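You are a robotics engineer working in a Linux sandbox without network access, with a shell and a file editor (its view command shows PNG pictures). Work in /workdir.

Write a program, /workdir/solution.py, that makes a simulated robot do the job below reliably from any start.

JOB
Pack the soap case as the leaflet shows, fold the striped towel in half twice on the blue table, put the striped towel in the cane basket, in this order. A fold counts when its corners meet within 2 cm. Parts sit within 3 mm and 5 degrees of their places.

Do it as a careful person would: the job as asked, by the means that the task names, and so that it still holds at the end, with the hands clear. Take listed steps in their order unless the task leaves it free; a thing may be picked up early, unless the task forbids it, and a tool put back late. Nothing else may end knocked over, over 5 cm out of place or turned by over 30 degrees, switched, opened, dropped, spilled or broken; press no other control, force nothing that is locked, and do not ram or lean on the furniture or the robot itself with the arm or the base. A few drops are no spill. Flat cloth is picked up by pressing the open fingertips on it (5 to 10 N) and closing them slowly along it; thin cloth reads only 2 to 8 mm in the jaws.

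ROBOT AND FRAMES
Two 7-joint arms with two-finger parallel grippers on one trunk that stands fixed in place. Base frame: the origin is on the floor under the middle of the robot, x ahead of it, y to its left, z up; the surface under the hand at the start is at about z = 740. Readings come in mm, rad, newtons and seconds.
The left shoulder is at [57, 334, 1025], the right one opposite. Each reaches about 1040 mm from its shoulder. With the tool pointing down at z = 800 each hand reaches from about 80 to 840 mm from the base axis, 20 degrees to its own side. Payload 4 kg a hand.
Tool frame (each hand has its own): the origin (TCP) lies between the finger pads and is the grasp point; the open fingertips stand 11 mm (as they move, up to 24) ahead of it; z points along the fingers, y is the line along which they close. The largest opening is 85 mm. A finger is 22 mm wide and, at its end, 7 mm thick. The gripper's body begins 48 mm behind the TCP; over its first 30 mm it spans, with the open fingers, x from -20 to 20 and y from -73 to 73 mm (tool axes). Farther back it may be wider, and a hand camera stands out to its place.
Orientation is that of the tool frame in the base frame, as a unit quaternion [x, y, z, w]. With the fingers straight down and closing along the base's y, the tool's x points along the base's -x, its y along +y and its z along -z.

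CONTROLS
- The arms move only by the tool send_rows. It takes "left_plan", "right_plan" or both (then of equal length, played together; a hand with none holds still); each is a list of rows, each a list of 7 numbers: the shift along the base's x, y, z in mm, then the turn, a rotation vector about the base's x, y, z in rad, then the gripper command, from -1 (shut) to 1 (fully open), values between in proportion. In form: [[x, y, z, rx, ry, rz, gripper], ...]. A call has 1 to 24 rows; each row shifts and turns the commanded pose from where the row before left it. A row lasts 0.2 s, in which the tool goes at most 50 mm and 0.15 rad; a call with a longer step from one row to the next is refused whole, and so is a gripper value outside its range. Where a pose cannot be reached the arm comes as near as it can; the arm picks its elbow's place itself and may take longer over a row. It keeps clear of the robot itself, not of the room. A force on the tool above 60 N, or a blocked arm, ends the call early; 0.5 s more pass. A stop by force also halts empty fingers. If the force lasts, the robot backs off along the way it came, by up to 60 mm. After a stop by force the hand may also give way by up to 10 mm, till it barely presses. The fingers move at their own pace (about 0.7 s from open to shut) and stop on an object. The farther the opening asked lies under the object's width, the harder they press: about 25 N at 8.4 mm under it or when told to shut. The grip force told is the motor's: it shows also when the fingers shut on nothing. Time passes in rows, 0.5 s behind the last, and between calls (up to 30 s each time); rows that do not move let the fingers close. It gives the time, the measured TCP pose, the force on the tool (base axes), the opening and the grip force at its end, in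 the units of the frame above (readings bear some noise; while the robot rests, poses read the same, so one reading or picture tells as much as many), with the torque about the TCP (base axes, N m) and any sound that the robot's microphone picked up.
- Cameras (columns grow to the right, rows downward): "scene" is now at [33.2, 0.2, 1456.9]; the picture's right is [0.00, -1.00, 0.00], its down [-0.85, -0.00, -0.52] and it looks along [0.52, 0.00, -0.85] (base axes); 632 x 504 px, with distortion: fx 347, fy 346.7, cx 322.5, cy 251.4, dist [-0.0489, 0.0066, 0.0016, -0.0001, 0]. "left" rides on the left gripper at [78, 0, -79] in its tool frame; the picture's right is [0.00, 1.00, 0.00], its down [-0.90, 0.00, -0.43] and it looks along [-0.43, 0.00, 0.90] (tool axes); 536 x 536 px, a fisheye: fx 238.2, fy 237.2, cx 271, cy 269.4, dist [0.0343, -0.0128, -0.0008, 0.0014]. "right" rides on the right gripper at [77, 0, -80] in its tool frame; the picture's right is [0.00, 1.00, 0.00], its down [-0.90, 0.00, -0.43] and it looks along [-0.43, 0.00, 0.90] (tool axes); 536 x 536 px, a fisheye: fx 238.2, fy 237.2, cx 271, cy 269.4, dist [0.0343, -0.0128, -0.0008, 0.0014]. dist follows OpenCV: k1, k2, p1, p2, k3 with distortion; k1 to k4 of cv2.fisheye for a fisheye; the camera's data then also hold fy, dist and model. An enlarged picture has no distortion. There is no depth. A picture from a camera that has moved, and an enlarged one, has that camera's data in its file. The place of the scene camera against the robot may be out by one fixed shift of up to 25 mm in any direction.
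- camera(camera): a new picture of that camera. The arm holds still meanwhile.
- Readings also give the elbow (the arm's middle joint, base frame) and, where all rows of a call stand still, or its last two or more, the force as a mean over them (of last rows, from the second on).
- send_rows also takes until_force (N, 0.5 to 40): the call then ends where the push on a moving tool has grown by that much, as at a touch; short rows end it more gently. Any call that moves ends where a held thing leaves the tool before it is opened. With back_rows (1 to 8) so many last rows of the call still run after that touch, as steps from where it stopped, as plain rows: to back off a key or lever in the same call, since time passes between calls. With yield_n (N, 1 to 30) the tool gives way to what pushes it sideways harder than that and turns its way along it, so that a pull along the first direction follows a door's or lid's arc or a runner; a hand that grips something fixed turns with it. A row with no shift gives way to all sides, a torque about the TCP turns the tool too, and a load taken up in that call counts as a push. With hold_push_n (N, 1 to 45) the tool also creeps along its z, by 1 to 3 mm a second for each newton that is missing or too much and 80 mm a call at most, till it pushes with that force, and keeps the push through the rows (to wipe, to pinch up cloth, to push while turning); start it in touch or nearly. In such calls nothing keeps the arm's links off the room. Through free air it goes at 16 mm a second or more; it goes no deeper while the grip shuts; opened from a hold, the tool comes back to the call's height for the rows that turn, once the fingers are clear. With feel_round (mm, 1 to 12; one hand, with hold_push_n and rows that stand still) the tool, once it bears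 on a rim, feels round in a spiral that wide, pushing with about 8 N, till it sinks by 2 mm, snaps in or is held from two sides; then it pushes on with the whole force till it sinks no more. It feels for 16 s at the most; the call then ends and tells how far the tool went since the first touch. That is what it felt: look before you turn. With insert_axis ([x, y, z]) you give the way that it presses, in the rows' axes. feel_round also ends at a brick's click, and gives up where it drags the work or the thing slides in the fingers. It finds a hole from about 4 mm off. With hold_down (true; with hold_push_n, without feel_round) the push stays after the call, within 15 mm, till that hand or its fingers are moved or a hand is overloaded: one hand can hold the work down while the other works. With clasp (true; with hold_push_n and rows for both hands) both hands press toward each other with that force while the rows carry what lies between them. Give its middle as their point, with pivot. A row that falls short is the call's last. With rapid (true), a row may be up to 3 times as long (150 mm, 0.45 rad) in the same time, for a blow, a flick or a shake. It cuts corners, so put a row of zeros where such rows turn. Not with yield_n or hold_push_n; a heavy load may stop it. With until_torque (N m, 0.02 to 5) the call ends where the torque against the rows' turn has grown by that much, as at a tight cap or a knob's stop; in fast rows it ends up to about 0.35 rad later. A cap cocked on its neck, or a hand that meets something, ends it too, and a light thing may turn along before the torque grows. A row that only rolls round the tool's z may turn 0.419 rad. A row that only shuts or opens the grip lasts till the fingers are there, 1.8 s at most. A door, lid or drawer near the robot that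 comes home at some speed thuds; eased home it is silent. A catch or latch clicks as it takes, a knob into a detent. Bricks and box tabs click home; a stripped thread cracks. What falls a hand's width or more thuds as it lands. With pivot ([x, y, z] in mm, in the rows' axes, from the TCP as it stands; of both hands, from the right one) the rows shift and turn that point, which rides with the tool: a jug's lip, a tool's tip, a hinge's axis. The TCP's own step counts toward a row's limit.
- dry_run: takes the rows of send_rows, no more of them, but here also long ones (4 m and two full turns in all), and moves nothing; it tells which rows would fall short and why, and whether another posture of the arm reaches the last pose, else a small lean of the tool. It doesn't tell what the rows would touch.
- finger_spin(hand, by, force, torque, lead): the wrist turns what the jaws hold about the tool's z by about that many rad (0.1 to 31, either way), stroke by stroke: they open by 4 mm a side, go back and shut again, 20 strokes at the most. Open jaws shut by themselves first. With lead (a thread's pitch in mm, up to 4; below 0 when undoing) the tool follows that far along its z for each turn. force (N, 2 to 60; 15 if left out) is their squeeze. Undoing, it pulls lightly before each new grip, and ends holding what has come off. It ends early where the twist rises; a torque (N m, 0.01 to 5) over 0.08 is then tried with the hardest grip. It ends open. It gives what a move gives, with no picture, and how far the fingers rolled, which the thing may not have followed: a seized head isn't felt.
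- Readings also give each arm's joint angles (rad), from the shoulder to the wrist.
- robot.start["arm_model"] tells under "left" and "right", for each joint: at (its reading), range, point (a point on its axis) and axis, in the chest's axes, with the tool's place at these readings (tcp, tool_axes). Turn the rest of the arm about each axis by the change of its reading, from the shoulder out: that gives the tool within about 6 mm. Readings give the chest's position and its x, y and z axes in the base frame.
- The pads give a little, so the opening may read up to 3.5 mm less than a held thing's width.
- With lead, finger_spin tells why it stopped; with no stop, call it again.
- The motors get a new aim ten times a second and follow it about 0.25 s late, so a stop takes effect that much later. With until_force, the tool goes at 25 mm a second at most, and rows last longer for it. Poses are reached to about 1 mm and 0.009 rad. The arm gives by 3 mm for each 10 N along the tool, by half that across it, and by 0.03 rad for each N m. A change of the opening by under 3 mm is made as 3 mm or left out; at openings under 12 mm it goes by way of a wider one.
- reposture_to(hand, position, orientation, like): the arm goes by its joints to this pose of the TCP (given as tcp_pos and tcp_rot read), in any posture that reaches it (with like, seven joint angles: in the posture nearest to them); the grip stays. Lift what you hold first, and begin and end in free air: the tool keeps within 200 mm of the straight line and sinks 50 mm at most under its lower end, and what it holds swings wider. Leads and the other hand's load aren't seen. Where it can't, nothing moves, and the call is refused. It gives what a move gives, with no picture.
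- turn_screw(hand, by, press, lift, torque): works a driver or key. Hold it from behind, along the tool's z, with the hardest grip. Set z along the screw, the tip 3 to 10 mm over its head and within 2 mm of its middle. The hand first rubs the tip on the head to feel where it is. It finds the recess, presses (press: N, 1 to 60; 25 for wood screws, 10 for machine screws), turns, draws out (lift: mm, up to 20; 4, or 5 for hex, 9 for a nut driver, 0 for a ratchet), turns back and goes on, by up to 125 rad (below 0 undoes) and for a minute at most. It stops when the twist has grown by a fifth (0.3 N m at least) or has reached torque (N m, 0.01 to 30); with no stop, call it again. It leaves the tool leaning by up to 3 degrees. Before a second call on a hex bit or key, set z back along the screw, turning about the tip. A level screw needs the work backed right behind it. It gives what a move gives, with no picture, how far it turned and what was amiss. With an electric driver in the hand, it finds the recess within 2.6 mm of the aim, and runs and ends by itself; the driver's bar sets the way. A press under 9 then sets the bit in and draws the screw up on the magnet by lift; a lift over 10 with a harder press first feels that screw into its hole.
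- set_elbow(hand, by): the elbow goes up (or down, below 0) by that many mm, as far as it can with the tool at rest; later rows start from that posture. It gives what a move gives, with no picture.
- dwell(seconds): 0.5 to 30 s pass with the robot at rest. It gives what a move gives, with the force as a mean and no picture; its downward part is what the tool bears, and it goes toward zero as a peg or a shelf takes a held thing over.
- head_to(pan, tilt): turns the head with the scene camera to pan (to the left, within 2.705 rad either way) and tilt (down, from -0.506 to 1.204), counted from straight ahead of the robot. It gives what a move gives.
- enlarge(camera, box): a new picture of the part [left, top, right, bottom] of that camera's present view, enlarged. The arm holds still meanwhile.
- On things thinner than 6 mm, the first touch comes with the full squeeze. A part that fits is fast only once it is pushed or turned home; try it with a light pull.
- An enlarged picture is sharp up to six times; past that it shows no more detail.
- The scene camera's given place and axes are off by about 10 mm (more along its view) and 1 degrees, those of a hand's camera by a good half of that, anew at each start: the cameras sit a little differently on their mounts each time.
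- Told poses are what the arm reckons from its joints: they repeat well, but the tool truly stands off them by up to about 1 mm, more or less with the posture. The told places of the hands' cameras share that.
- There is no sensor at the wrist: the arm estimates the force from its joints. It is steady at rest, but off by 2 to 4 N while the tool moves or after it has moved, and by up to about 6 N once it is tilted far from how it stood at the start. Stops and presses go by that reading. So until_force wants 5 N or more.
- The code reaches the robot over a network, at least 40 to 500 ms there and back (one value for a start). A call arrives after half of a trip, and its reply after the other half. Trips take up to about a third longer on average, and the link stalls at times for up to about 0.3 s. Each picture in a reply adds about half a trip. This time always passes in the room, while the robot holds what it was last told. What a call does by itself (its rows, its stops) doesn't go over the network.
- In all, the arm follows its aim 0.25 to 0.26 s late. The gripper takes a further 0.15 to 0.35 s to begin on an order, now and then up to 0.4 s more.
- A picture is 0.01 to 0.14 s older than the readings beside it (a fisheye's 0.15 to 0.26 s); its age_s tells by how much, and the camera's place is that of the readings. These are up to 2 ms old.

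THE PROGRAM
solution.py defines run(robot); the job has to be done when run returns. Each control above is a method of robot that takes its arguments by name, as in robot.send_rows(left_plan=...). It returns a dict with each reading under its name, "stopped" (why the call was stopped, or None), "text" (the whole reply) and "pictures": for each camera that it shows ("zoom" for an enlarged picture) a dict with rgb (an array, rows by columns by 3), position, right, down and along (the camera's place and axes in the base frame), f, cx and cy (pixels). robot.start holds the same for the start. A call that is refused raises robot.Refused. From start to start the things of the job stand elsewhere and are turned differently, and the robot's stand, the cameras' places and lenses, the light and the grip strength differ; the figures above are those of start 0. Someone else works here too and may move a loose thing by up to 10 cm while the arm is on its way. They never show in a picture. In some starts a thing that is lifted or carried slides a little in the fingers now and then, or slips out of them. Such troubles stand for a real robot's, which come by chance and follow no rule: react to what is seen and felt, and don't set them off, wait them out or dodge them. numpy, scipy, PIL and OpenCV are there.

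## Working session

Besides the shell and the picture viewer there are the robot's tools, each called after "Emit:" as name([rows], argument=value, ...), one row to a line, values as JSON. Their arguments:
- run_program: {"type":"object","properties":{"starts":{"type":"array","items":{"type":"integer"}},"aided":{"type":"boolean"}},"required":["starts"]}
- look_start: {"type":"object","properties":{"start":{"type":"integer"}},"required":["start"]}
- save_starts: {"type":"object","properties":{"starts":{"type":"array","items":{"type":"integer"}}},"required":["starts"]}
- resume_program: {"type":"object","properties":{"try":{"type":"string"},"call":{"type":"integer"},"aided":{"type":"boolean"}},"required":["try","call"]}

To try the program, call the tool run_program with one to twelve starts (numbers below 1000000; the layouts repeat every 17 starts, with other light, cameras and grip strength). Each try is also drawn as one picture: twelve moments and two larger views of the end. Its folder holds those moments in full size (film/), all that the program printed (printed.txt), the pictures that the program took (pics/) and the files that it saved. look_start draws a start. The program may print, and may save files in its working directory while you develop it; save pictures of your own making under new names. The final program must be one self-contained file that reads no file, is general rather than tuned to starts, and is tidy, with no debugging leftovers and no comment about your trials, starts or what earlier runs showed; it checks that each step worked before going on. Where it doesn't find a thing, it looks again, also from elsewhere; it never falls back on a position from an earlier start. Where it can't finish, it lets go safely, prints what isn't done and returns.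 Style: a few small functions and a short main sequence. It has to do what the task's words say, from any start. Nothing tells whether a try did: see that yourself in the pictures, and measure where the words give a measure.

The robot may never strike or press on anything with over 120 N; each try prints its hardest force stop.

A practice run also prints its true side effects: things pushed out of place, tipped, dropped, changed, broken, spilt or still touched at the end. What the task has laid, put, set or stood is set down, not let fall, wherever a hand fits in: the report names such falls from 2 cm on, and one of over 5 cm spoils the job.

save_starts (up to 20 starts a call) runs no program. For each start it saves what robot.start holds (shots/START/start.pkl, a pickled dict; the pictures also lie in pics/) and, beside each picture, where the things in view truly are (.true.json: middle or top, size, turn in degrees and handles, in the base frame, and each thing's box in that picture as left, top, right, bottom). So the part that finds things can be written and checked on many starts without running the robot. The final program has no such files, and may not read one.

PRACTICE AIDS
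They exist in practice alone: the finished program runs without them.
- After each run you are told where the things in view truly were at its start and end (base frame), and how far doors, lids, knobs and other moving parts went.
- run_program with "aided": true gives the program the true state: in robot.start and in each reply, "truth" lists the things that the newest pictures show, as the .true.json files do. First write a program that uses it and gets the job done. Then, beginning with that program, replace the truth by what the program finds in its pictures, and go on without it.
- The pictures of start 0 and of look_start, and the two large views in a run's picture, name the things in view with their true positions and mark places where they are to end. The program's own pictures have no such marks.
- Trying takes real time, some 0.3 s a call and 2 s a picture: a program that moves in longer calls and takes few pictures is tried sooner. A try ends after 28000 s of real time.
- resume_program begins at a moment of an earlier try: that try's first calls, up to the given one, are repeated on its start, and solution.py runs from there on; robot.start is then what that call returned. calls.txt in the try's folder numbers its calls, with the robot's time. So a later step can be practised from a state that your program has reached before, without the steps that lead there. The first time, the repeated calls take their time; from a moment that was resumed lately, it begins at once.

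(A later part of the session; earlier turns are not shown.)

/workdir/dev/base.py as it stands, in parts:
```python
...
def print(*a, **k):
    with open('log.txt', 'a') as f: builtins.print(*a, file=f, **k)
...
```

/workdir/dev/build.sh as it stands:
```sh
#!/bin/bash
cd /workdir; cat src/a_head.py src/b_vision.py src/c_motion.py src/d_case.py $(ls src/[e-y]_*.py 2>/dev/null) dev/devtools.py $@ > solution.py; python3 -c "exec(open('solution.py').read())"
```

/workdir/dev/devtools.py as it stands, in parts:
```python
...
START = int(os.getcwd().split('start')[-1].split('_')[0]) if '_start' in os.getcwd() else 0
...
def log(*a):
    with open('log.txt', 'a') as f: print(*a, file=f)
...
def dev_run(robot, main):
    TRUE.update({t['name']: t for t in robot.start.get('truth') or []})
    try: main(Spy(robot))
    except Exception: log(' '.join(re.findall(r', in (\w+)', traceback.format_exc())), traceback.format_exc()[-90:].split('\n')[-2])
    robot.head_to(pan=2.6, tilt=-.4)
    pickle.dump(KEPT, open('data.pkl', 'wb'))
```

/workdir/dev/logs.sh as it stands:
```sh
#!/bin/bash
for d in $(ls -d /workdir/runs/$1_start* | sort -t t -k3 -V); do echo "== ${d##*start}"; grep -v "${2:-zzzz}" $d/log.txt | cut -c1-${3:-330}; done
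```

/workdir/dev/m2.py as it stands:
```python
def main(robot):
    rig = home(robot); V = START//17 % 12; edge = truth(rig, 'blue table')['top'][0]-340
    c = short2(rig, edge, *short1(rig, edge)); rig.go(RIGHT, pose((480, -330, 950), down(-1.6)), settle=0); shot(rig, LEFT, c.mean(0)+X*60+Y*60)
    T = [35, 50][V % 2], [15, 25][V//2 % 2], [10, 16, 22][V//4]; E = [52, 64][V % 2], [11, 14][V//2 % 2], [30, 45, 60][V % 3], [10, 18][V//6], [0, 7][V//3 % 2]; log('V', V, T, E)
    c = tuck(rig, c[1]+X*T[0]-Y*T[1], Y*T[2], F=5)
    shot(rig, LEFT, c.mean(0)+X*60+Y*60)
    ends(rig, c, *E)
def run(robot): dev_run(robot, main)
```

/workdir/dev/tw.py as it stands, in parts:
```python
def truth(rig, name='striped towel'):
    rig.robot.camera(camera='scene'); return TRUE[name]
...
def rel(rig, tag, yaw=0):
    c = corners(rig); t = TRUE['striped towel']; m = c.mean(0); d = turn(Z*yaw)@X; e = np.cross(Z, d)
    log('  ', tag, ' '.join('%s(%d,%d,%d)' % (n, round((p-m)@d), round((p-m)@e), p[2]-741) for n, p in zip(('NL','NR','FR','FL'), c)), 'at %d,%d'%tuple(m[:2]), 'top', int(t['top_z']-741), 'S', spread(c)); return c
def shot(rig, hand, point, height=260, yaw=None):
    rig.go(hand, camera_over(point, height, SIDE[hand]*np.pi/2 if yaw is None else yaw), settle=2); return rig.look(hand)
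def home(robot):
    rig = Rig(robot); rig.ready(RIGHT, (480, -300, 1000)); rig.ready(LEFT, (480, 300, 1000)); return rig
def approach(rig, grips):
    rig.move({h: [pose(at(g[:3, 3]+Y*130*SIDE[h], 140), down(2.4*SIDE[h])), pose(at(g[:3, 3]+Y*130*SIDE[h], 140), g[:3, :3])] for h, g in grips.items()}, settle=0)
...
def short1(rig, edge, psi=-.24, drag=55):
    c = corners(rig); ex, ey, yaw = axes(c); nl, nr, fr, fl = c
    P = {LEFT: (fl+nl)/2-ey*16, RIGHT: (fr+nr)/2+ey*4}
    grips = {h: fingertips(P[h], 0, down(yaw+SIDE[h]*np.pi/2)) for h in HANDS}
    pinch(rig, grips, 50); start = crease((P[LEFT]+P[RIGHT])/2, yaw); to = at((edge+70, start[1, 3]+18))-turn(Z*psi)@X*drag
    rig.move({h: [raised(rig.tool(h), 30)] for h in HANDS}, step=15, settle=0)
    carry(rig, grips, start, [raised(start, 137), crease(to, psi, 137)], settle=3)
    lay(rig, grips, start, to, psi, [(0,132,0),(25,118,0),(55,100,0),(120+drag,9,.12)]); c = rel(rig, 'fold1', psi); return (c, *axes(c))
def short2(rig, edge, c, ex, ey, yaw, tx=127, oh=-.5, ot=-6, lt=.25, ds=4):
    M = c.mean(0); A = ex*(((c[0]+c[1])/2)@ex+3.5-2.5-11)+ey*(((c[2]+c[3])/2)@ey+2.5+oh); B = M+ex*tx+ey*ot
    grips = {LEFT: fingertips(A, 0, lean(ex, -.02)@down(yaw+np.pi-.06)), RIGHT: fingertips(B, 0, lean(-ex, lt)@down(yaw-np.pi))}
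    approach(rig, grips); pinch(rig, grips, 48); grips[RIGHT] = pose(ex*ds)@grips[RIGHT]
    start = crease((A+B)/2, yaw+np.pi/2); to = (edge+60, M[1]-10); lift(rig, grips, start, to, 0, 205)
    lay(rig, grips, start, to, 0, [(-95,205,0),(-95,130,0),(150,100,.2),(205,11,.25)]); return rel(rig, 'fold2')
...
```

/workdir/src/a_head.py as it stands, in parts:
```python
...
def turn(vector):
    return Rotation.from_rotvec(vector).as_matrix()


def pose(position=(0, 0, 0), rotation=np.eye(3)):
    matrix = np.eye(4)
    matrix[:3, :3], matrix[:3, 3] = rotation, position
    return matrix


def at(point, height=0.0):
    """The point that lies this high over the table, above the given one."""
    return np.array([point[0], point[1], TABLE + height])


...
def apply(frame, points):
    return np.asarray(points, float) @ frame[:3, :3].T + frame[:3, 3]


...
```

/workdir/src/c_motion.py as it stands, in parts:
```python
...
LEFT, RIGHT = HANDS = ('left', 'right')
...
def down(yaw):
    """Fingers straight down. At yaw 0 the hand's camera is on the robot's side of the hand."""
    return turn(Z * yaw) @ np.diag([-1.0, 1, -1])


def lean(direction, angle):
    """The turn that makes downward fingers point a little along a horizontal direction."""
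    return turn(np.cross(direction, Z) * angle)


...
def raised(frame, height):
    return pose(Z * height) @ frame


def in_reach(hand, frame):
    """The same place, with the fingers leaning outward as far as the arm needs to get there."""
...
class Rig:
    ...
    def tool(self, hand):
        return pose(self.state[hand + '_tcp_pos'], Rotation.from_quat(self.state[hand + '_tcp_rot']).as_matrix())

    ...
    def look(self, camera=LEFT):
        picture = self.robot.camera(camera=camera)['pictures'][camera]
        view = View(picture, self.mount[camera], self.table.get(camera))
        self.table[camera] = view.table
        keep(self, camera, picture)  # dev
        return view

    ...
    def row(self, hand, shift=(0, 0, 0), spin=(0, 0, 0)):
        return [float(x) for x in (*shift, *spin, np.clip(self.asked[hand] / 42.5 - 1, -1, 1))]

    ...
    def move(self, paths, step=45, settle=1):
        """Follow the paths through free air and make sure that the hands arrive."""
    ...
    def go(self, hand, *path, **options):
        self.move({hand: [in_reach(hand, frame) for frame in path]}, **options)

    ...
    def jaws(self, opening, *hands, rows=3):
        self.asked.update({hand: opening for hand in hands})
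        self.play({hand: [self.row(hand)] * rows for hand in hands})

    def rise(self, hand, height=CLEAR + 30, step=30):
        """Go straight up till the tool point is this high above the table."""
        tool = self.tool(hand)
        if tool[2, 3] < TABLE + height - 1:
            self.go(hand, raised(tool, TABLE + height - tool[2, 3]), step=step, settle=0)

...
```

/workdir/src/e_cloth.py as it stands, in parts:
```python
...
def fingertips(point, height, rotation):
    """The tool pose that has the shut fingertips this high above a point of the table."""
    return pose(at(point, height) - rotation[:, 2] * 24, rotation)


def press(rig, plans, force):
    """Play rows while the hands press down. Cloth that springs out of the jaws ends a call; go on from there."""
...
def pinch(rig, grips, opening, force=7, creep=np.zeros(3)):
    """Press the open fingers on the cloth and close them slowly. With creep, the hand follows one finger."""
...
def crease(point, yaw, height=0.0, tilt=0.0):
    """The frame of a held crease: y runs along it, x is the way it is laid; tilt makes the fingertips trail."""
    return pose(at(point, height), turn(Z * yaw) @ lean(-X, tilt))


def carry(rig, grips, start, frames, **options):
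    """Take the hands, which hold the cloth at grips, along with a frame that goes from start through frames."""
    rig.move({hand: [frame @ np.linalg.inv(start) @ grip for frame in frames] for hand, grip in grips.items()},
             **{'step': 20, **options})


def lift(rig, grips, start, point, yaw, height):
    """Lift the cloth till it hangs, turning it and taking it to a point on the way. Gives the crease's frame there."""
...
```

Emit:
run_program(starts=[1632,1656,1677,1684,1703,1721,1739,1759,1780,1799,1817,1835], aided=true)

```text
start 1632: the program ran to its end; ended at 82 s after 28 calls; force stops 0; side effects: none; picture: runs/042_start1632/film.png
truly, at the start (base frame, mm): copper soap case middle [551.0, 253.0, 756.0], turned -86.0 degrees; soap strainer middle [434.0, 226.0, 761.0], turned -87.0 degrees; laurel soap middle [609.0, 496.0, 757.0], turned 88.0 degrees; rose soap middle [688.0, 474.0, 757.0], turned 161.0 degrees; pumice stone middle [716.0, 380.0, 757.0], turned -65.0 degrees; henna pot middle [366.0, 207.0, 757.0], turned 81.0 degrees; copper case lid middle [733.0, 247.0, 769.0], turned -90.0 degrees; striped towel middle [547.0, -65.0, 741.0], its own corners [[410.0, 145.0, 748.0], [401.0, -255.0, 741.0], [678.0, -270.0, 741.0], [686.0, 131.0, 741.0]], 100% lying open; blue table top [700.0, -20.0, 740.0], turned -90.0 degrees; hamam basket top [604.0, -418.0, 745.0], turned -89.0 degrees; leaflet middle [904.0, 198.0, 873.0], turned -87.0 degrees
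truly, at the end (base frame, mm): copper soap case middle [551.0, 253.0, 756.0], turned -86.0 degrees; soap strainer middle [434.0, 226.0, 761.0], turned -87.0 degrees; laurel soap middle [609.0, 496.0, 757.0], turned 88.0 degrees; rose soap middle [688.0, 474.0, 757.0], turned 161.0 degrees; pumice stone middle [716.0, 380.0, 757.0], turned -65.0 degrees; henna pot middle [366.0, 207.0, 757.0], turned 81.0 degrees; copper case lid middle [733.0, 247.0, 769.0], turned -90.0 degrees; striped towel middle [544.0, -61.0, 745.0], its own corners [[449.0, 13.0, 741.0], [449.0, -4.0, 746.0], [446.0, -2.0, 744.0], [448.0, -3.0, 743.0]], 27% lying open; blue table top [700.0, -20.0, 740.0], turned -90.0 degrees; cane basket middle [604.0, -418.0, 760.0], turned -89.0 degrees; leaflet middle [904.0, 198.0, 873.0], turned -87.0 degrees

start 1656: the program ran to its end; ended at 105 s after 30 calls; force stops 0; side effects: hamam towel is still touched; picture: runs/042_start1656/film.png
truly, at the start (base frame, mm): copper soap case middle [597.0, 359.0, 756.0], turned -86.0 degrees; soap strainer middle [480.0, 360.0, 761.0], turned -109.0 degrees; laurel soap middle [562.0, 544.0, 757.0], turned 179.0 degrees; rose soap middle [734.0, 557.0, 757.0], turned 60.0 degrees; pumice stone middle [446.0, 528.0, 757.0], turned 8.0 degrees; henna pot middle [625.0, 553.0, 757.0], turned -151.0 degrees; copper case lid middle [732.0, 356.0, 769.0], turned -109.0 degrees; striped towel middle [600.0, 1.0, 741.0], its own corners [[441.0, 198.0, 741.0], [473.0, -202.0, 741.0], [750.0, -191.0, 741.0], [718.0, 209.0, 741.0]], 100% lying open; blue table top [750.0, 30.0, 740.0], turned -90.0 degrees; hamam basket top [680.0, -337.0, 745.0], turned -94.0 degrees
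truly, at the end (base frame, mm): copper soap case middle [597.0, 359.0, 756.0], turned -86.0 degrees; soap strainer middle [480.0, 360.0, 761.0], turned -109.0 degrees; laurel soap middle [562.0, 544.0, 757.0], turned 179.0 degrees; pumice stone middle [446.0, 528.0, 757.0], turned 8.0 degrees; henna pot middle [625.0, 553.0, 757.0], turned -151.0 degrees; copper case lid middle [732.0, 356.0, 769.0], turned -109.0 degrees; striped towel middle [595.0, 2.0, 745.0], its own corners [[499.0, 75.0, 741.0], [497.0, 55.0, 746.0], [496.0, 60.0, 744.0], [497.0, 59.0, 743.0]], 27% lying open; blue table top [750.0, 30.0, 740.0], turned -90.0 degrees; hamam basket top [680.0, -337.0, 745.0], turned -94.0 degrees; cane basket middle [680.0, -337.0, 760.0], turned -94.0 degrees; leaflet middle [939.0, 376.0, 873.0], turned -97.0 degrees

start 1677: the program ran to its end; ended at 83 s after 28 calls; force stops 0; side effects: none; picture: runs/042_start1677/film.png
truly, at the start (base frame, mm): copper soap case middle [589.0, 248.0, 756.0], turned -75.0 degrees; soap strainer middle [430.0, 254.0, 761.0], turned -122.0 degrees; laurel soap middle [397.0, 443.0, 757.0], turned -2.0 degrees; rose soap middle [580.0, 443.0, 757.0], turned -36.0 degrees; pumice stone middle [677.0, 500.0, 757.0], turned -173.0 degrees; henna pot middle [515.0, 385.0, 757.0], turned -86.0 degrees; copper case lid middle [729.0, 296.0, 769.0], turned 95.0 degrees; striped towel middle [579.0, -69.0, 741.0], its own corners [[418.0, 126.0, 741.0], [455.0, -274.0, 741.0], [731.0, -258.0, 741.0], [693.0, 140.0, 741.0]], 100% lying open; blue table top [700.0, -20.0, 740.0], turned -90.0 degrees; hamam basket top [615.0, -440.0, 745.0], turned -117.0 degrees; cane basket middle [615.0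, -440.0, 760.0], turned -117.0 degrees
truly, at the end (base frame, mm): copper soap case middle [589.0, 248.0, 756.0], turned -75.0 degrees; soap strainer middle [430.0, 254.0, 761.0], turned -122.0 degrees; laurel soap middle [397.0, 443.0, 757.0], turned -2.0 degrees; rose soap middle [580.0, 443.0, 757.0], turned -36.0 degrees; pumice stone middle [677.0, 500.0, 757.0], turned -173.0 degrees; henna pot middle [515.0, 385.0, 757.0], turned -86.0 degrees; copper case lid middle [729.0, 296.0, 769.0], turned 95.0 degrees; striped towel middle [545.0, -69.0, 744.0], its own corners [[449.0, 4.0, 741.0], [447.0, -17.0, 746.0], [446.0, -12.0, 744.0], [447.0, -14.0, 742.0]], 27% lying open; blue table top [700.0, -20.0, 740.0], turned -90.0 degrees; hamam basket top [623.0, -444.0, 745.0], turned -120.0 degrees; cane basket middle [623.0, -444.0, 760.0], turned -120.0 degrees; leaflet middle [918.0, 186.0, 873.0], turned -89.0 degrees

start 1684: the program ran to its end; ended at 74 s after 28 calls; force stops 0; side effects: none; picture: runs/042_start1684/film.png
truly, at the start (base frame, mm): copper soap case middle [564.0, 272.0, 756.0], turned -94.0 degrees; soap strainer middle [435.0, 306.0, 761.0], turned -103.0 degrees; laurel soap middle [773.0, 286.0, 757.0], turned 14.0 degrees; rose soap middle [566.0, 430.0, 757.0], turned -101.0 degrees; pumice stone middle [734.0, 439.0, 757.0], turned 49.0 degrees; henna pot middle [675.0, 502.0, 757.0], turned -1.0 degrees; copper case lid middle [678.0, 273.0, 769.0], turned -85.0 degrees; striped towel middle [596.0, -67.0, 741.0], its own corners [[427.0, 121.0, 741.0], [480.0, -277.0, 741.0], [756.0, -250.0, 741.0], [703.0, 147.0, 741.0]], 100% lying open; blue table top [700.0, -20.0, 740.0], turned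 -90.0 degrees; hamam basket top [542.0, -418.0, 745.0], turned -85.0 degrees; cane basket middle [542.0, -418.0, 760.0], turned -85.0 degrees
truly, at the end (base frame, mm): copper soap case middle [564.0, 272.0, 756.0], turned -94.0 degrees; soap strainer middle [435.0, 306.0, 761.0], turned -103.0 degrees; laurel soap middle [773.0, 286.0, 757.0], turned 14.0 degrees; rose soap middle [566.0, 430.0, 757.0], turned -101.0 degrees; pumice stone middle [734.0, 439.0, 757.0], turned 49.0 degrees; henna pot middle [675.0, 502.0, 757.0], turned -1.0 degrees; copper case lid middle [678.0, 273.0, 769.0], turned -85.0 degrees; striped towel middle [544.0, -65.0, 744.0], its own corners [[450.0, 11.0, 741.0], [448.0, -10.0, 746.0], [446.0, -6.0, 744.0], [448.0, -5.0, 743.0]], 28% lying open; blue table top [700.0, -20.0, 740.0], turned -90.0 degrees; hamam basket top [542.0, -418.0, 745.0], turned -85.0 degrees; cane basket middle [542.0, -418.0, 760.0], turned -85.0 degrees; leaflet middle [914.0, 294.0, 873.0], turned -92.0 degrees

start 1703: the program ran to its end; ended at 83 s after 29 calls; force stops 0; side effects: hamam towel is still touched; picture: runs/042_start1703/film.png
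truly, at the start (base frame, mm): copper soap case middle [598.0, 331.0, 756.0], turned -93.0 degrees; soap strainer middle [463.0, 303.0, 761.0], turned 115.0 degrees; laurel soap middle [531.0, 466.0, 757.0], turned -72.0 degrees; rose soap middle [513.0, 555.0, 757.0], turned -40.0 degrees; pumice stone middle [610.0, 552.0, 757.0], turned 90.0 degrees; henna pot middle [443.0, 484.0, 757.0], turned 111.0 degrees; copper case lid middle [746.0, 337.0, 769.0], turned -100.0 degrees; striped towel middle [653.0, -6.0, 741.0], its own corners [[502.0, 197.0, 741.0], [518.0, -204.0, 741.0], [796.0, -203.0, 741.0], [779.0, 198.0, 741.0]], 100% lying open; blue table top [750.0, 30.0, 740.0], turned -90.0 degrees; hamam basket top [573.0, -345.0, 745.0], turned -84.0 degrees; leaflet middle [922.0, 396.0, 873.0], turned -91.0 degrees
truly, at the end (base frame, mm): copper soap case middle [598.0, 331.0, 756.0], turned -93.0 degrees; soap strainer middle [463.0, 303.0, 761.0], turned 115.0 degrees; laurel soap middle [531.0, 466.0, 757.0], turned -72.0 degrees; rose soap middle [513.0, 555.0, 757.0], turned -40.0 degrees; pumice stone middle [610.0, 552.0, 757.0], turned 90.0 degrees; henna pot middle [443.0, 484.0, 757.0], turned 111.0 degrees; copper case lid middle [746.0, 337.0, 769.0], turned -100.0 degrees; striped towel middle [592.0, -1.0, 747.0], its own corners [[494.0, 64.0, 741.0], [508.0, 70.0, 744.0], [493.0, 57.0, 744.0], [497.0, 58.0, 743.0]], 26% lying open; blue table top [750.0, 30.0, 740.0], turned -90.0 degrees; cane basket middle [573.0, -345.0, 760.0], turned -84.0 degrees; leaflet middle [922.0, 396.0, 873.0], turned -91.0 degrees

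start 1721: the program ran to its end; ended at 65 s after 23 calls; force stops 0; side effects: hamam towel is still touched; picture: runs/042_start1721/film.png
truly, at the start (base frame, mm): copper soap case middle [605.0, 451.0, 756.0], turned -171.0 degrees; soap strainer middle [535.0, 155.0, 761.0], turned 7.0 degrees; laurel soap middle [531.0, 298.0, 757.0], turned -133.0 degrees; rose soap middle [756.0, 440.0, 757.0], turned 121.0 degrees; pumice stone middle [809.0, 344.0, 757.0], turned -121.0 degrees; henna pot middle [732.0, 341.0, 757.0], turned 23.0 degrees; copper case lid middle [719.0, 194.0, 769.0], turned 88.0 degrees; striped towel middle [620.0, -111.0, 741.0], its own corners [[466.0, 89.0, 741.0], [488.0, -311.0, 741.0], [765.0, -306.0, 741.0], [743.0, 94.0, 741.0]], 100% lying open; blue table top [750.0, -70.0, 740.0], turned -90.0 degrees; hamam basket top [683.0, -461.0, 745.0], turned -87.0 degrees
truly, at the end (base frame, mm): copper soap case middle [605.0, 451.0, 756.0], turned -171.0 degrees; soap strainer middle [535.0, 155.0, 761.0], turned 7.0 degrees; laurel soap middle [531.0, 298.0, 757.0], turned -133.0 degrees; rose soap middle [756.0, 440.0, 757.0], turned 121.0 degrees; pumice stone middle [809.0, 344.0, 757.0], turned -121.0 degrees; henna pot middle [732.0, 341.0, 757.0], turned 23.0 degrees; copper case lid middle [719.0, 194.0, 769.0], turned 88.0 degrees; striped towel middle [577.0, -109.0, 772.0], its own corners [[497.0, -34.0, 741.0], [495.0, -54.0, 746.0], [494.0, -50.0, 744.0], [495.0, -50.0, 743.0]], 20% lying open; blue table top [750.0, -70.0, 740.0], turned -90.0 degrees; hamam basket top [683.0, -461.0, 745.0], turned -87.0 degrees; cane basket middle [683.0, -461.0, 760.0], turned -87.0 degrees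; leaflet middle [976.0, 231.0, 873.0], turned -89.0 degrees

start 1739: the program ran to its end; ended at 73 s after 26 calls; force stops 0; side effects: hamam towel is still touched; picture: runs/042_start1739/film.png
truly, at the start (base frame, mm): copper soap case middle [550.0, 194.0, 756.0], turned 87.0 degrees; soap strainer middle [416.0, 240.0, 761.0], turned -97.0 degrees; laurel soap middle [443.0, 425.0, 757.0], turned -107.0 degrees; rose soap middle [628.0, 340.0, 757.0], turned -164.0 degrees; pumice stone middle [716.0, 350.0, 757.0], turned -43.0 degrees; henna pot middle [512.0, 373.0, 757.0], turned 172.0 degrees; copper case lid middle [685.0, 169.0, 769.0], turned -70.0 degrees; striped towel middle [536.0, -146.0, 741.0], its own corners [[374.0, 48.0, 741.0], [412.0, -351.0, 741.0], [689.0, -335.0, 741.0], [649.0, 63.0, 741.0]], 100% lying open; blue table top [700.0, -120.0, 740.0], turned -90.0 degrees; hamam basket top [624.0, -521.0, 745.0], turned -67.0 degrees
truly, at the end (base frame, mm): copper soap case middle [550.0, 194.0, 756.0], turned 87.0 degrees; soap strainer middle [416.0, 240.0, 761.0], turned -97.0 degrees; laurel soap middle [443.0, 425.0, 757.0], turned -107.0 degrees; rose soap middle [628.0, 340.0, 757.0], turned -164.0 degrees; pumice stone middle [716.0, 350.0, 757.0], turned -43.0 degrees; henna pot middle [512.0, 373.0, 757.0], turned 172.0 degrees; copper case lid middle [685.0, 169.0, 769.0], turned -70.0 degrees; striped towel middle [534.0, -141.0, 759.0], its own corners [[449.0, -67.0, 741.0], [445.0, -83.0, 746.0], [445.0, -79.0, 744.0], [447.0, -82.0, 743.0]], 22% lying open; blue table top [700.0, -120.0, 740.0], turned -90.0 degrees; cane basket middle [624.0, -521.0, 760.0], turned -67.0 degrees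; leaflet middle [906.0, 73.0, 873.0], turned -97.0 degrees

start 1759: the program ran to its end; ended at 71 s after 26 calls; force stops 0; side effects: hamam towel is still touched; picture: runs/042_start1759/film.png
truly, at the start (base frame, mm): copper soap case middle [539.0, 154.0, 756.0], turned -87.0 degrees; soap strainer middle [435.0, 165.0, 761.0], turned -97.0 degrees; laurel soap middle [749.0, 412.0, 757.0], turned -21.0 degrees; rose soap middle [605.0, 386.0, 757.0], turned 101.0 degrees; pumice stone middle [540.0, 321.0, 757.0], turned -22.0 degrees; henna pot middle [666.0, 334.0, 757.0], turned 7.0 degrees; copper case lid middle [674.0, 178.0, 769.0], turned -83.0 degrees; striped towel middle [560.0, -150.0, 741.0], its own corners [[393.0, 40.0, 741.0], [441.0, -358.0, 741.0], [718.0, -335.0, 741.0], [669.0, 62.0, 741.0]], 100% lying open; blue table top [700.0, -120.0, 740.0], turned -90.0 degrees; hamam basket top [580.0, -533.0, 745.0], turned -73.0 degrees; leaflet middle [882.0, 112.0, 873.0], turned -97.0 degrees; cane basket middle [580.0, -533.0, 760.0], turned -73.0 degrees
truly, at the end (base frame, mm): copper soap case middle [539.0, 154.0, 756.0], turned -87.0 degrees; soap strainer middle [435.0, 165.0, 761.0], turned -97.0 degrees; rose soap middle [605.0, 386.0, 757.0], turned 101.0 degrees; pumice stone middle [540.0, 321.0, 757.0], turned -22.0 degrees; henna pot middle [666.0, 334.0, 757.0], turned 7.0 degrees; copper case lid middle [674.0, 178.0, 769.0], turned -83.0 degrees; striped towel middle [536.0, -150.0, 758.0], its own corners [[448.0, -77.0, 741.0], [446.0, -95.0, 746.0], [445.0, -92.0, 744.0], [447.0, -92.0, 743.0]], 22% lying open; blue table top [700.0, -120.0, 740.0], turned -90.0 degrees; hamam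 basket top [580.0, -533.0, 745.0], turned -73.0 degrees; cane basket middle [580.0, -533.0, 760.0], turned -73.0 degrees; leaflet middle [882.0, 112.0, 873.0], turned -97.0 degrees

start 1780: the program ran to its end; ended at 93 s after 28 calls; force stops 0; side effects: none; picture: runs/042_start1780/film.png
truly, at the start (base frame, mm): copper soap case middle [562.0, 268.0, 756.0], turned -88.0 degrees; soap strainer middle [438.0, 326.0, 761.0], turned -87.0 degrees; laurel soap middle [561.0, 397.0, 757.0], turned -87.0 degrees; rose soap middle [515.0, 510.0, 757.0], turned -37.0 degrees; pumice stone middle [653.0, 438.0, 757.0], turned -3.0 degrees; henna pot middle [718.0, 460.0, 757.0], turned -87.0 degrees; copper case lid middle [671.0, 265.0, 769.0], turned -89.0 degrees; striped towel middle [604.0, -62.0, 741.0], its own corners [[438.0, 128.0, 741.0], [485.0, -270.0, 741.0], [761.0, -248.0, 741.0], [714.0, 150.0, 741.0]], 100% lying open; blue table top [700.0, -20.0, 740.0], turned -90.0 degrees; hamam basket top [653.0, -433.0, 745.0], turned -103.0 degrees
truly, at the end (base frame, mm): copper soap case middle [562.0, 268.0, 756.0], turned -88.0 degrees; soap strainer middle [438.0, 326.0, 761.0], turned -87.0 degrees; laurel soap middle [561.0, 397.0, 757.0], turned -87.0 degrees; rose soap middle [515.0, 510.0, 757.0], turned -37.0 degrees; pumice stone middle [653.0, 438.0, 757.0], turned -3.0 degrees; henna pot middle [718.0, 460.0, 757.0], turned -87.0 degrees; copper case lid middle [671.0, 265.0, 769.0], turned -89.0 degrees; striped towel middle [544.0, -62.0, 745.0], its own corners [[447.0, 10.0, 741.0], [446.0, -10.0, 746.0], [444.0, -6.0, 744.0], [446.0, -7.0, 743.0]], 27% lying open; blue table top [700.0, -20.0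, 740.0], turned -90.0 degrees; hamam basket top [653.0, -433.0, 745.0], turned -103.0 degrees; leaflet middle [875.0, 137.0, 873.0], turned -96.0 degrees; cane basket middle [653.0, -433.0, 760.0], turned -103.0 degrees

start 1799: the program ran to its end; ended at 89 s after 26 calls; force stops 0; side effects: hamam towel is still touched; picture: runs/042_start1799/film.png
truly, at the start (base frame, mm): copper soap case middle [592.0, 254.0, 756.0], turned -84.0 degrees; soap strainer middle [454.0, 245.0, 761.0], turned -87.0 degrees; laurel soap middle [557.0, 419.0, 757.0], turned 50.0 degrees; rose soap middle [572.0, 507.0, 757.0], turned -144.0 degrees; pumice stone middle [659.0, 466.0, 757.0], turned 87.0 degrees; henna pot middle [437.0, 390.0, 757.0], turned 78.0 degrees; copper case lid middle [754.0, 284.0, 769.0], turned -83.0 degrees; striped towel middle [599.0, -44.0, 741.0], its own corners [[452.0, 162.0, 741.0], [460.0, -239.0, 741.0], [737.0, -244.0, 741.0], [729.0, 157.0, 741.0]], 100% lying open; blue table top [750.0, -20.0, 740.0], turned -90.0 degrees; hamam basket top [732.0, -415.0, 745.0], turned -101.0 degrees; cane basket middle [732.0, -415.0, 760.0], turned -101.0 degrees
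truly, at the end (base frame, mm): copper soap case middle [592.0, 254.0, 756.0], turned -84.0 degrees; soap strainer middle [454.0, 245.0, 761.0], turned -87.0 degrees; laurel soap middle [557.0, 419.0, 757.0], turned 50.0 degrees; rose soap middle [572.0, 507.0, 757.0], turned -144.0 degrees; pumice stone middle [659.0, 466.0, 757.0], turned 87.0 degrees; henna pot middle [437.0, 390.0, 757.0], turned 78.0 degrees; copper case lid middle [754.0, 284.0, 769.0], turned -83.0 degrees; striped towel middle [589.0, -40.0, 753.0], its own corners [[499.0, 33.0, 741.0], [498.0, 19.0, 746.0], [496.0, 23.0, 744.0], [499.0, 20.0, 743.0]], 23% lying open; blue table top [750.0, -20.0, 740.0], turned -90.0 degrees; hamam basket top [732.0, -415.0, 745.0], turned -101.0 degrees; cane basket middle [732.0, -415.0, 760.0], turned -101.0 degrees; leaflet middle [945.0, 206.0, 873.0], turned -91.0 degrees

start 1817: the program ran to its end; ended at 76 s after 26 calls; force stops 0; side effects: hamam towel is still touched; picture: runs/042_start1817/film.png
truly, at the start (base frame, mm): copper soap case middle [604.0, 310.0, 756.0], turned -89.0 degrees; soap strainer middle [493.0, 261.0, 761.0], turned -92.0 degrees; laurel soap middle [717.0, 521.0, 757.0], turned 150.0 degrees; rose soap middle [499.0, 386.0, 757.0], turned -113.0 degrees; pumice stone middle [774.0, 414.0, 757.0], turned 88.0 degrees; henna pot middle [572.0, 513.0, 757.0], turned -79.0 degrees; copper case lid middle [748.0, 261.0, 769.0], turned -89.0 degrees; striped towel middle [652.0, -54.0, 741.0], its own corners [[501.0, 149.0, 741.0], [517.0, -252.0, 741.0], [794.0, -252.0, 741.0], [778.0, 149.0, 741.0]], 100% lying open; blue table top [750.0, -20.0, 740.0], turned -90.0 degrees; hamam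 basket top [651.0, -405.0, 745.0], turned -101.0 degrees; cane basket middle [651.0, -405.0, 760.0], turned -101.0 degrees
truly, at the end (base frame, mm): copper soap case middle [604.0, 310.0, 756.0], turned -89.0 degrees; soap strainer middle [493.0, 261.0, 761.0], turned -92.0 degrees; laurel soap middle [717.0, 521.0, 757.0], turned 150.0 degrees; rose soap middle [499.0, 386.0, 757.0], turned -113.0 degrees; pumice stone middle [774.0, 414.0, 757.0], turned 88.0 degrees; henna pot middle [572.0, 513.0, 757.0], turned -79.0 degrees; copper case lid middle [748.0, 261.0, 769.0], turned -89.0 degrees; striped towel middle [588.0, -45.0, 754.0], its own corners [[499.0, 29.0, 741.0], [510.0, 28.0, 743.0], [495.0, 15.0, 744.0], [497.0, 10.0, 742.0]], 23% lying open; blue table top [750.0, -20.0, 740.0], turned -90.0 degrees; hamam basket top [651.0, -405.0, 745.0], turned -101.0 degrees; cane basket middle [651.0, -405.0, 760.0], turned -101.0 degrees; leaflet middle [971.0, 283.0, 873.0], turned -93.0 degrees

start 1835: the program ran to its end; ended at 75 s after 28 calls; force stops 0; side effects: none; picture: runs/042_start1835/film.png
truly, at the start (base frame, mm): copper soap case middle [591.0, 302.0, 756.0], turned -89.0 degrees; soap strainer middle [437.0, 235.0, 761.0], turned 119.0 degrees; laurel soap middle [458.0, 396.0, 757.0], turned 101.0 degrees; rose soap middle [537.0, 437.0, 757.0], turned 122.0 degrees; pumice stone middle [455.0, 482.0, 757.0], turned 86.0 degrees; henna pot middle [618.0, 509.0, 757.0], turned -173.0 degrees; copper case lid middle [708.0, 363.0, 769.0], turned -80.0 degrees; striped towel middle [586.0, -70.0, 741.0], its own corners [[445.0, 139.0, 741.0], [443.0, -262.0, 741.0], [720.0, -274.0, 741.0], [722.0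, 127.0, 741.0]], 100% lying open; blue table top [700.0, -20.0, 740.0], turned -90.0 degrees; hamam basket top [576.0, -428.0, 745.0], turned -91.0 degrees
truly, at the end (base frame, mm): copper soap case middle [591.0, 302.0, 756.0], turned -89.0 degrees; soap strainer middle [437.0, 235.0, 761.0], turned 119.0 degrees; laurel soap middle [458.0, 396.0, 757.0], turned 101.0 degrees; rose soap middle [537.0, 437.0, 757.0], turned 122.0 degrees; pumice stone middle [455.0, 482.0, 757.0], turned 86.0 degrees; henna pot middle [618.0, 509.0, 757.0], turned -173.0 degrees; copper case lid middle [708.0, 363.0, 769.0], turned -80.0 degrees; striped towel middle [545.0, -66.0, 745.0], its own corners [[452.0, 11.0, 741.0], [451.0, -6.0, 746.0], [449.0, -2.0, 744.0], [450.0, -3.0, 743.0]], 28% lying open; blue table top [700.0, -20.0, 740.0], turned -90.0 degrees; hamam basket top [576.0, -428.0, 745.0], turned -91.0 degrees; cane basket middle [576.0, -428.0, 760.0], turned -91.0 degrees; leaflet middle [920.0, 176.0, 873.0], turned -94.0 degrees
```

```bash
cd /workdir && dev/logs.sh 042 "pinch|fold1" | cut -c1-200 | head -50
```

```text
== 1632
   pinch (2.4, 42.2) (2.4, 41.9)
   fold1 NL(-2,207,1) NR(-5,-194,1) FR(3,-207,0) FL(4,194,0) at 435,-44 top 16 S 414
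   pinch (2.0, 41.8) (4.1, 9.5)
  WHY every row is in reach
      left [644.  17. 786.] [626.  15. 914.] [ 0.45  1.48 -0.38  0.03  0.28  1.86  1.16]
      right [ 650. -139.  791.] [ 624. -135.  913.] [ 0.23  1.14  0.16  0.82 -0.43  1.42 -1.63]
dev_run main short2 lay carry move <run_path>.Trouble: the left hand did not get to its place
== 1656
   pinch (2.4, 27.4) (2.4, 27.1)
   fold1 NL(-3,207,1) NR(-4,-194,1) FR(4,-207,0) FL(2,193,0) at 483,20 top 17 S 414
   pinch (1.9, 27.0) (4.8, 3.4)
  WHY every row is in reach
      left [674.  82. 786.] [676.  80. 914.] [ 0.35  1.47 -0.38  0.05  0.31  1.85  1.25]
      right [690. -73. 781.] [674. -69. 913.] [ 0.26  1.41  0.14  0.23 -0.44  1.69 -1.85]
dev_run main short2 lay carry move <run_path>.Trouble: the left hand did not get to its place
== 1677
   pinch (2.4, 32.7) (2.4, 32.6)
   fold1 NL(-3,207,1) NR(-6,-194,1) FR(4,-206,0) FL(5,193,0) at 434,-50 top 17 S 413
   pinch (2.0, 32.8) (4.4, 3.7)
  WHY every row is in reach
      left [641.  12. 784.] [626.  10. 914.] [ 0.44  1.47 -0.39  0.08  0.3   1.83  1.14]
      right [ 651. -146.  790.] [ 624. -141.  913.] [ 0.22  1.14  0.17  0.82 -0.43  1.43 -1.62]
dev_run main short2 lay carry move <run_path>.Trouble: the left hand did not get to its place
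== 1684
   pinch (2.3, 41.4) (2.3, 41.0)
   fold1 NL(-1,208,1) NR(-5,-194,1) FR(4,-207,0) FL(2,193,0) at 435,-48 top 17 S 415
   pinch (2.0, 40.6) (4.1, 9.4)
  WHY every row is in reach
      left [643.  14. 784.] [626.  11. 914.] [ 0.45  1.49 -0.4   0.02  0.3   1.86  1.15]
      right [ 650. -142.  793.] [ 624. -138.  913.] [ 0.23  1.14  0.17  0.82 -0.43  1.43 -1.63]
dev_run main short2 lay carry move <run_path>.Trouble: the left hand did not get to its place
== 1703
   pinch (3.1, 3.2) (2.4, 27.1)
   fold1 NL(-1,207,1) NR(-6,-194,1) FR(4,-206,0) FL(3,193,0) at 485,13 top 17 S 414
   pinch (2.9, 3.5) (4.0, 6.1)
  WHY left hand would fall short: row 1 (row 1: joint 4 at its end (1 is at the shoulder); short by 14.0 mm and 0.017 rad; no clear posture reaches the last pose from here; it does with the tool turne
      left [671.  74. 786.] [682.  73. 774.] [ 0.36  1.48 -0.34  0.03  0.27  1.86  1.24]
      right [680. -75. 775.] [680. -77. 774.] [ 0.27  1.32  0.14  0.45 -0.44  1.57 -1.78]
dev_run main short2 lay carry move <run_path>.Trouble: the left hand did not get to its place
== 1721
   pinch (2.3, 30.5) (2.3, 29.7)
   fold1 NL(-3,207,1) NR(-5,-194,1) FR(5,-206,0) FL(3,193,0) at 484,-91 top 17 S 413
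   pinch (2.0, 31.0) (3.1, 30.7)
  WHY left hand would fall short: row 1, 2, 3 (row 1: joint 4 at its end (1 is at the shoulder); short by 29.0 mm and 0.017 rad; no clear posture reaches the last pose from here; it does with the tool
      left [623. -32. 857.] [682. -32. 774.] [ 0.53  1.38 -0.4   0.02  0.31  1.91  1.07]
      right [ 633. -179.  849.] [ 680. -182.  774.] [ 0.19  0.97  0.19  1.   -0.42  1.4  -1.54]
dev_run main short2 lay carry move <run_path>.Trouble: the left hand did not get to its place
== 1739
   pinch (2.5, 39.8) (2.5, 40.1)
```

```bash
cd /workdir
python3 - <<'E'
s=open('dev/tw.py').read()
i=s.index('def short2'); 
s=s[:i]+'''def short2(rig, c, ex, ey, yaw, th, tx=127, oh=-.5, ot=-6, lt=.25, ds=4):
    M = c.mean(0); A = ex*(((c[0]+c[1])/2)@ex+3.5-2.5-11)+ey*(((c[2]+c[3])/2)@ey+2.5+oh); B = M+ex*tx+ey*ot
    grips = {LEFT: fingertips(A, 0, lean(ex, -.02)@down(yaw+np.pi-.06)), RIGHT: fingertips(B, 0, lean(-ex, lt)@down(yaw-np.pi))}
    approach(rig, grips); pinch(rig, grips, 48); grips[RIGHT] = pose(ex*ds)@grips[RIGHT]
    start = crease((A+B)/2, yaw+np.pi/2); y = max(M[1]-10, -80); lift(rig, grips, start, (550, y), 0, 205)
    carry(rig, grips, start, [crease((x, y), 0, z, -t) for x, z, t in [(640, 205, th*.4), (715, 200, th)]], settle=3); rel(rig, 'hang2'); log('   j', *[np.round(rig.state[h+'_joint angles'], 1) for h in HANDS])
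    carry(rig, grips, start, [crease((x, y), 0, z, -t) for x, z, t in [(690, 174, th), (655, 150, th), (585, 90, th*.85), (500, 11, .25)]])
    rig.jaws(38, *HANDS, rows=4); carry(rig, grips, start, [crease((485, y), 0, 31, -.15), crease((500, y), 0, 150)], step=25); return rel(rig, 'fold2')
def basket(rig):
    t = truth(rig, 'hamam basket'); return at(t['top']), np.radians(t['yaw']+90)
def tuck(rig, P, by, o=44, F=6, creep=0*X):
    g = {LEFT: in_reach(LEFT, fingertips(P, 0, down(np.pi/2)))}; pinch(rig, g, o, F, creep); t = rig.tool(LEFT)
    rig.move({LEFT: [raised(t, 12), pose(by+Z*12)@t, pose(by+Z*9)@t]}, step=5); rig.jaws(o+6, LEFT, rows=4); rig.rise(LEFT); return rel(rig, 'free')
def ends(rig, c, o, F, side, inset, undo):
    rig.go(LEFT, pose((480, 300, 950), down(1.6)), settle=0)
    P = c.mean(0)-X*(inset+o/2)-Y*side; grips = {RIGHT: raised(fingertips(P, 0, down(-np.pi/2)), 4)}
    pinch(rig, grips, o, F, X); rel(rig, 'grasp'); rig.look(RIGHT)
    grips = {RIGHT: rig.tool(RIGHT)}; start = crease(apply(grips[RIGHT], Z*24), 0); p = start[:3, 3]; L = 200-o-inset+10
    C, a = basket(rig); a -= np.pi; d = turn(Z*a)@X
    carry(rig, grips, start, [crease(p-X*x, 0, z) for x, z in [(0,20),(15,60),(.3*L,.75*L),(.6*L,L+20),(.9*L,L+60)]])
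    if rel(rig, 'hang3')[:, 2].min() < 790: return
    rig.look(RIGHT); Q = C+np.cross(Z, d)*(69-side)
    carry(rig, grips, start, [crease((560, -250), a/2, L+60), crease(Q-d*10, a, L+55)], step=25, settle=3)
    def reach(f): return in_reach(RIGHT, f@np.linalg.inv(start)@grips[RIGHT])
    rig.move({RIGHT: [reach(crease(Q+d*x, a, z)) for x, z in [(-80, L+50), (-80, L+15), (-55, L-10), (-20, L-38), (88, 35), (78, 14)]]}, step=20); rel(rig, 'laid', a); rig.look(RIGHT)
    if undo:
        press(rig, {RIGHT: [rig.row(RIGHT)]*5}, undo); rows = []; last = 8
        for w in np.linspace(16, o-8, 7):
            rig.asked[RIGHT] = w; rows.append(rig.row(RIGHT, -d*(w-last)/2)); last = w
        press(rig, {RIGHT: rows+[rig.row(RIGHT)]*2}, undo)
    else: rig.jaws(36, RIGHT, rows=4)
    rig.rise(RIGHT); rel(rig, 'END', a); shot(rig, RIGHT, C)
'''
open('dev/tw.py','w').write(s)
open('dev/m2.py','w').write('''def main(robot):
    rig = home(robot); V = START//17 % 12; edge = truth(rig, 'blue table')['top'][0]-340; th = [.8, 1.05, 1.3][V % 3]
    T = [35, 45][V % 2], [15, 25][V//2 % 2], 15; E = [52, 64][V % 2], [11, 14][V//2 % 2], [30, 45, 60][V//4], [10, 18][V//3 % 2], [0, 7][(V+V//4) % 2]; log('V', V, th, T, E)
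    c = short2(rig, *short1(rig, edge), th); rig.go(RIGHT, pose((480, -330, 950), down(-1.6)), settle=0); shot(rig, LEFT, c.mean(0)-X*90)
    c = tuck(rig, c[0]-X*T[0]-Y*T[1], -Y*T[2], F=5)
    shot(rig, LEFT, c.mean(0)-X*90)
    ends(rig, c, *E)
def run(robot): dev_run(robot, main)
''')
E
dev/build.sh dev/tw.py dev/m2.py; python3 -c "print([1836+V*17+l for V,l in enumerate([0,7,11,1,3,4,5,8,12,14,15,16])])"
```

```text
[1836, 1860, 1881, 1888, 1907, 1925, 1943, 1963, 1984, 2003, 2021, 2039]
```

Emit:
run_program(starts=[1836,1860,1881], aided=true)

```text
start 1836: the program ran to its end; ended at 106 s after 47 calls; force stops 0; side effects: hamam towel is still touched; picture: runs/043_start1836/film.png
truly, at the start (base frame, mm): copper soap case middle [551.0, 253.0, 756.0], turned -86.0 degrees; soap strainer middle [434.0, 226.0, 761.0], turned -87.0 degrees; laurel soap middle [609.0, 495.0, 757.0], turned 88.0 degrees; rose soap middle [688.0, 474.0, 757.0], turned 161.0 degrees; pumice stone middle [716.0, 380.0, 757.0], turned -65.0 degrees; henna pot middle [366.0, 207.0, 757.0], turned 81.0 degrees; copper case lid middle [733.0, 247.0, 769.0], turned -90.0 degrees; striped towel middle [547.0, -65.0, 741.0], its own corners [[410.0, 145.0, 748.0], [401.0, -255.0, 741.0], [678.0, -271.0, 741.0], [686.0, 130.0, 741.0]], 100% lying open; blue table top [700.0, -20.0, 740.0], turned -90.0 degrees; hamam basket top [604.0, -418.0, 745.0], turned -89.0 degrees
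truly, at the end (base frame, mm): copper soap case middle [551.0, 253.0, 756.0], turned -86.0 degrees; soap strainer middle [434.0, 226.0, 761.0], turned -87.0 degrees; laurel soap middle [609.0, 495.0, 757.0], turned 88.0 degrees; rose soap middle [688.0, 474.0, 757.0], turned 161.0 degrees; pumice stone middle [716.0, 380.0, 757.0], turned -65.0 degrees; henna pot middle [366.0, 207.0, 757.0], turned 81.0 degrees; copper case lid middle [733.0, 247.0, 769.0], turned -90.0 degrees; striped towel middle [586.0, -60.0, 803.0], its own corners [[547.0, 0.0, 945.0], [691.0, -19.0, 741.0], [702.0, -15.0, 742.0], [556.0, 28.0, 787.0]], 23% lying open; blue table top [700.0, -20.0, 740.0], turned -90.0 degrees; cane basket middle [604.0, -418.0, 760.0], turned -89.0 degrees; leaflet middle [904.0, 197.0, 873.0], turned -87.0 degrees

start 1860: the program ran to its end; ended at 163 s after 64 calls; force stops 0; side effects: none; picture: runs/043_start1860/film.png
truly, at the start (base frame, mm): copper soap case middle [597.0, 359.0, 756.0], turned -86.0 degrees; soap strainer middle [480.0, 360.0, 761.0], turned -109.0 degrees; laurel soap middle [562.0, 544.0, 757.0], turned 179.0 degrees; rose soap middle [734.0, 557.0, 757.0], turned 60.0 degrees; pumice stone middle [446.0, 528.0, 757.0], turned 8.0 degrees; henna pot middle [625.0, 553.0, 757.0], turned -151.0 degrees; copper case lid middle [732.0, 356.0, 769.0], turned -109.0 degrees; striped towel middle [600.0, 1.0, 741.0], its own corners [[441.0, 198.0, 741.0], [473.0, -202.0, 741.0], [750.0, -191.0, 741.0], [718.0, 209.0, 741.0]], 100% lying open; blue table top [750.0, 30.0, 740.0], turned -90.0 degrees; hamam basket top [680.0, -337.0, 745.0], turned -94.0 degrees; leaflet middle [939.0, 376.0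, 873.0], turned -97.0 degrees; cane basket middle [680.0, -337.0, 760.0], turned -94.0 degrees
truly, at the end (base frame, mm): copper soap case middle [597.0, 359.0, 756.0], turned -86.0 degrees; soap strainer middle [480.0, 360.0, 761.0], turned -109.0 degrees; laurel soap middle [562.0, 544.0, 757.0], turned 179.0 degrees; pumice stone middle [446.0, 528.0, 757.0], turned 8.0 degrees; henna pot middle [625.0, 553.0, 757.0], turned -151.0 degrees; copper case lid middle [732.0, 356.0, 769.0], turned -109.0 degrees; striped towel middle [643.0, -350.0, 753.0], its own corners [[574.0, -415.0, 749.0], [583.0, -368.0, 746.0], [574.0, -405.0, 746.0], [574.0, -408.0, 747.0]], 24% lying open; blue table top [750.0, 30.0, 740.0], turned -90.0 degrees; hamam basket top [680.0, -337.0, 745.0], turned -94.0 degrees; cane basket middle [680.0, -337.0, 760.0], turned -94.0 degrees

start 1881: the program ran to its end; ended at 124 s after 50 calls; force stops 0; side effects: hamam towel is still touched; picture: runs/043_start1881/film.png
truly, at the start (base frame, mm): copper soap case middle [589.0, 248.0, 756.0], turned -75.0 degrees; soap strainer middle [430.0, 254.0, 761.0], turned -122.0 degrees; laurel soap middle [397.0, 443.0, 757.0], turned -2.0 degrees; rose soap middle [580.0, 443.0, 757.0], turned -36.0 degrees; pumice stone middle [678.0, 500.0, 757.0], turned -173.0 degrees; henna pot middle [515.0, 385.0, 757.0], turned -86.0 degrees; copper case lid middle [729.0, 295.0, 769.0], turned 95.0 degrees; striped towel middle [579.0, -69.0, 741.0], its own corners [[418.0, 126.0, 741.0], [455.0, -274.0, 741.0], [731.0, -259.0, 741.0], [693.0, 139.0, 741.0]], 100% lying open; blue table top [700.0, -20.0, 740.0], turned -90.0 degrees; hamam basket top [614.0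, -440.0, 745.0], turned -117.0 degrees
truly, at the end (base frame, mm): copper soap case middle [589.0, 248.0, 756.0], turned -75.0 degrees; soap strainer middle [430.0, 254.0, 761.0], turned -122.0 degrees; rose soap middle [580.0, 443.0, 757.0], turned -36.0 degrees; pumice stone middle [678.0, 500.0, 757.0], turned -173.0 degrees; henna pot middle [515.0, 385.0, 757.0], turned -86.0 degrees; copper case lid middle [729.0, 295.0, 769.0], turned 95.0 degrees; striped towel middle [527.0, -59.0, 872.0], its own corners [[544.0, -7.0, 945.0], [596.0, -127.0, 766.0], [537.0, -17.0, 923.0], [540.0, -8.0, 941.0]], 13% lying open; blue table top [700.0, -20.0, 740.0], turned -90.0 degrees
```

```bash
cd /workdir && dev/logs.sh 043 "fold1" | cut -c1-220
```

```text
== 1836
V 0 0.8 (35, 15, 15) (52, 11, 30, 10, 0)
   pinch (2.5, 39.5) (2.5, 39.4)
   pinch (2.2, 40.7) (2.9, 39.6)
   hang2 NL(12,14,27) NR(-18,-12,14) FR(-4,-4,18) FL(8,3,28) at 730,2 top 212 S 42
   j [0.7 0.7 0.1 1.5 1.  0.5 0.2] [ 0.1  0.5 -0.2  1.8 -0.5 -0.  -1.2]
   fold2 NL(5,14,3) NR(-8,-10,0) FR(2,-6,2) FL(0,2,2) at 678,-5 top 24 S 27
   pinch (2.5, 39.7)
   free NL(0,10,2) NR(-6,-9,0) FR(4,-5,1) FL(3,3,2) at 681,-9 top 23 S 20
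   pinch (9.7, 39.5)
   grasp NL(-5,10,5) NR(-4,-8,-1) FR(5,-4,0) FL(5,4,1) at 690,-8 top 32 S 19
   hang3 NL(-79,1,204) NR(65,-18,0) FR(76,-14,1) FL(-62,31,48) at 626,-1 top 231 S 256
== 1860
V 1 1.05 (45, 15, 15) (64, 11, 30, 10, 7)
   pinch (2.4, 37.9) (2.4, 37.8)
   pinch (2.1, 37.1) (4.5, 3.5)
   hang2 NL(13,12,29) NR(-19,-16,10) FR(-3,0,17) FL(10,6,31) at 725,64 top 211 S 47
   j [ 0.8  0.7  0.3  1.8  2.1  0.4 -1. ] [ 0.6  0.6  0.1  1.9 -0.2 -0.5 -1.7]
   fold2 NL(4,13,4) NR(-4,-15,0) FR(2,-3,1) FL(-3,5,2) at 678,61 top 24 S 29
   pinch (2.4, 38.0)
   free NL(-5,12,4) NR(-1,-15,0) FR(5,-3,1) FL(1,6,3) at 684,58 top 23 S 28
   pinch (11.9, 17.4)
   grasp NL(-4,8,9) NR(0,-11,0) FR(2,0,2) FL(1,3,3) at 690,57 top 35 S 21
   hang3 NL(3,10,195) NR(-6,-18,164) FR(0,3,174) FL(2,5,178) at 560,54 top 221 S 43
   laid NL(4,2,16) NR(0,-20,5) FR(-2,8,5) FL(-1,9,8) at 584,-391 top 49 S 29
   END NL(1,16,8) NR(-5,-31,5) FR(2,6,5) FL(2,9,6) at 576,-399 top 44 S 48
== 1881
V 2 1.3 (35, 25, 15) (52, 14, 30, 10, 0)
   pinch (2.5, 43.3) (2.5, 44.0)
   pinch (2.0, 44.4) (3.9, 6.2)
   hang2 NL(14,19,33) NR(-18,-21,6) FR(-6,-3,15) FL(10,6,35) at 729,-4 top 207 S 58
   j [ 1.   0.9  0.3  1.8  2.2  0.8 -1.2] [ 0.2  0.8 -0.1  2.1 -0.1 -1.1 -1.5]
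   fold2 NL(-1,18,3) NR(0,-18,0) FR(8,-6,1) FL(-8,6,2) at 674,-8 top 24 S 35
   pinch (2.5, 43.9)
   free NL(-5,10,5) NR(1,-16,0) FR(9,-2,2) FL(-5,8,3) at 677,-13 top 21 S 26
   pinch (6.4, 36.7)
   grasp NL(-1,10,6) NR(2,-14,0) FR(5,-2,1) FL(-5,8,3) at 681,-13 top 39 S 25
   hang3 NL(-10,34,204) NR(40,-92,26) FR(-16,24,182) FL(-15,34,200) at 553,-41 top 236 S 224
```

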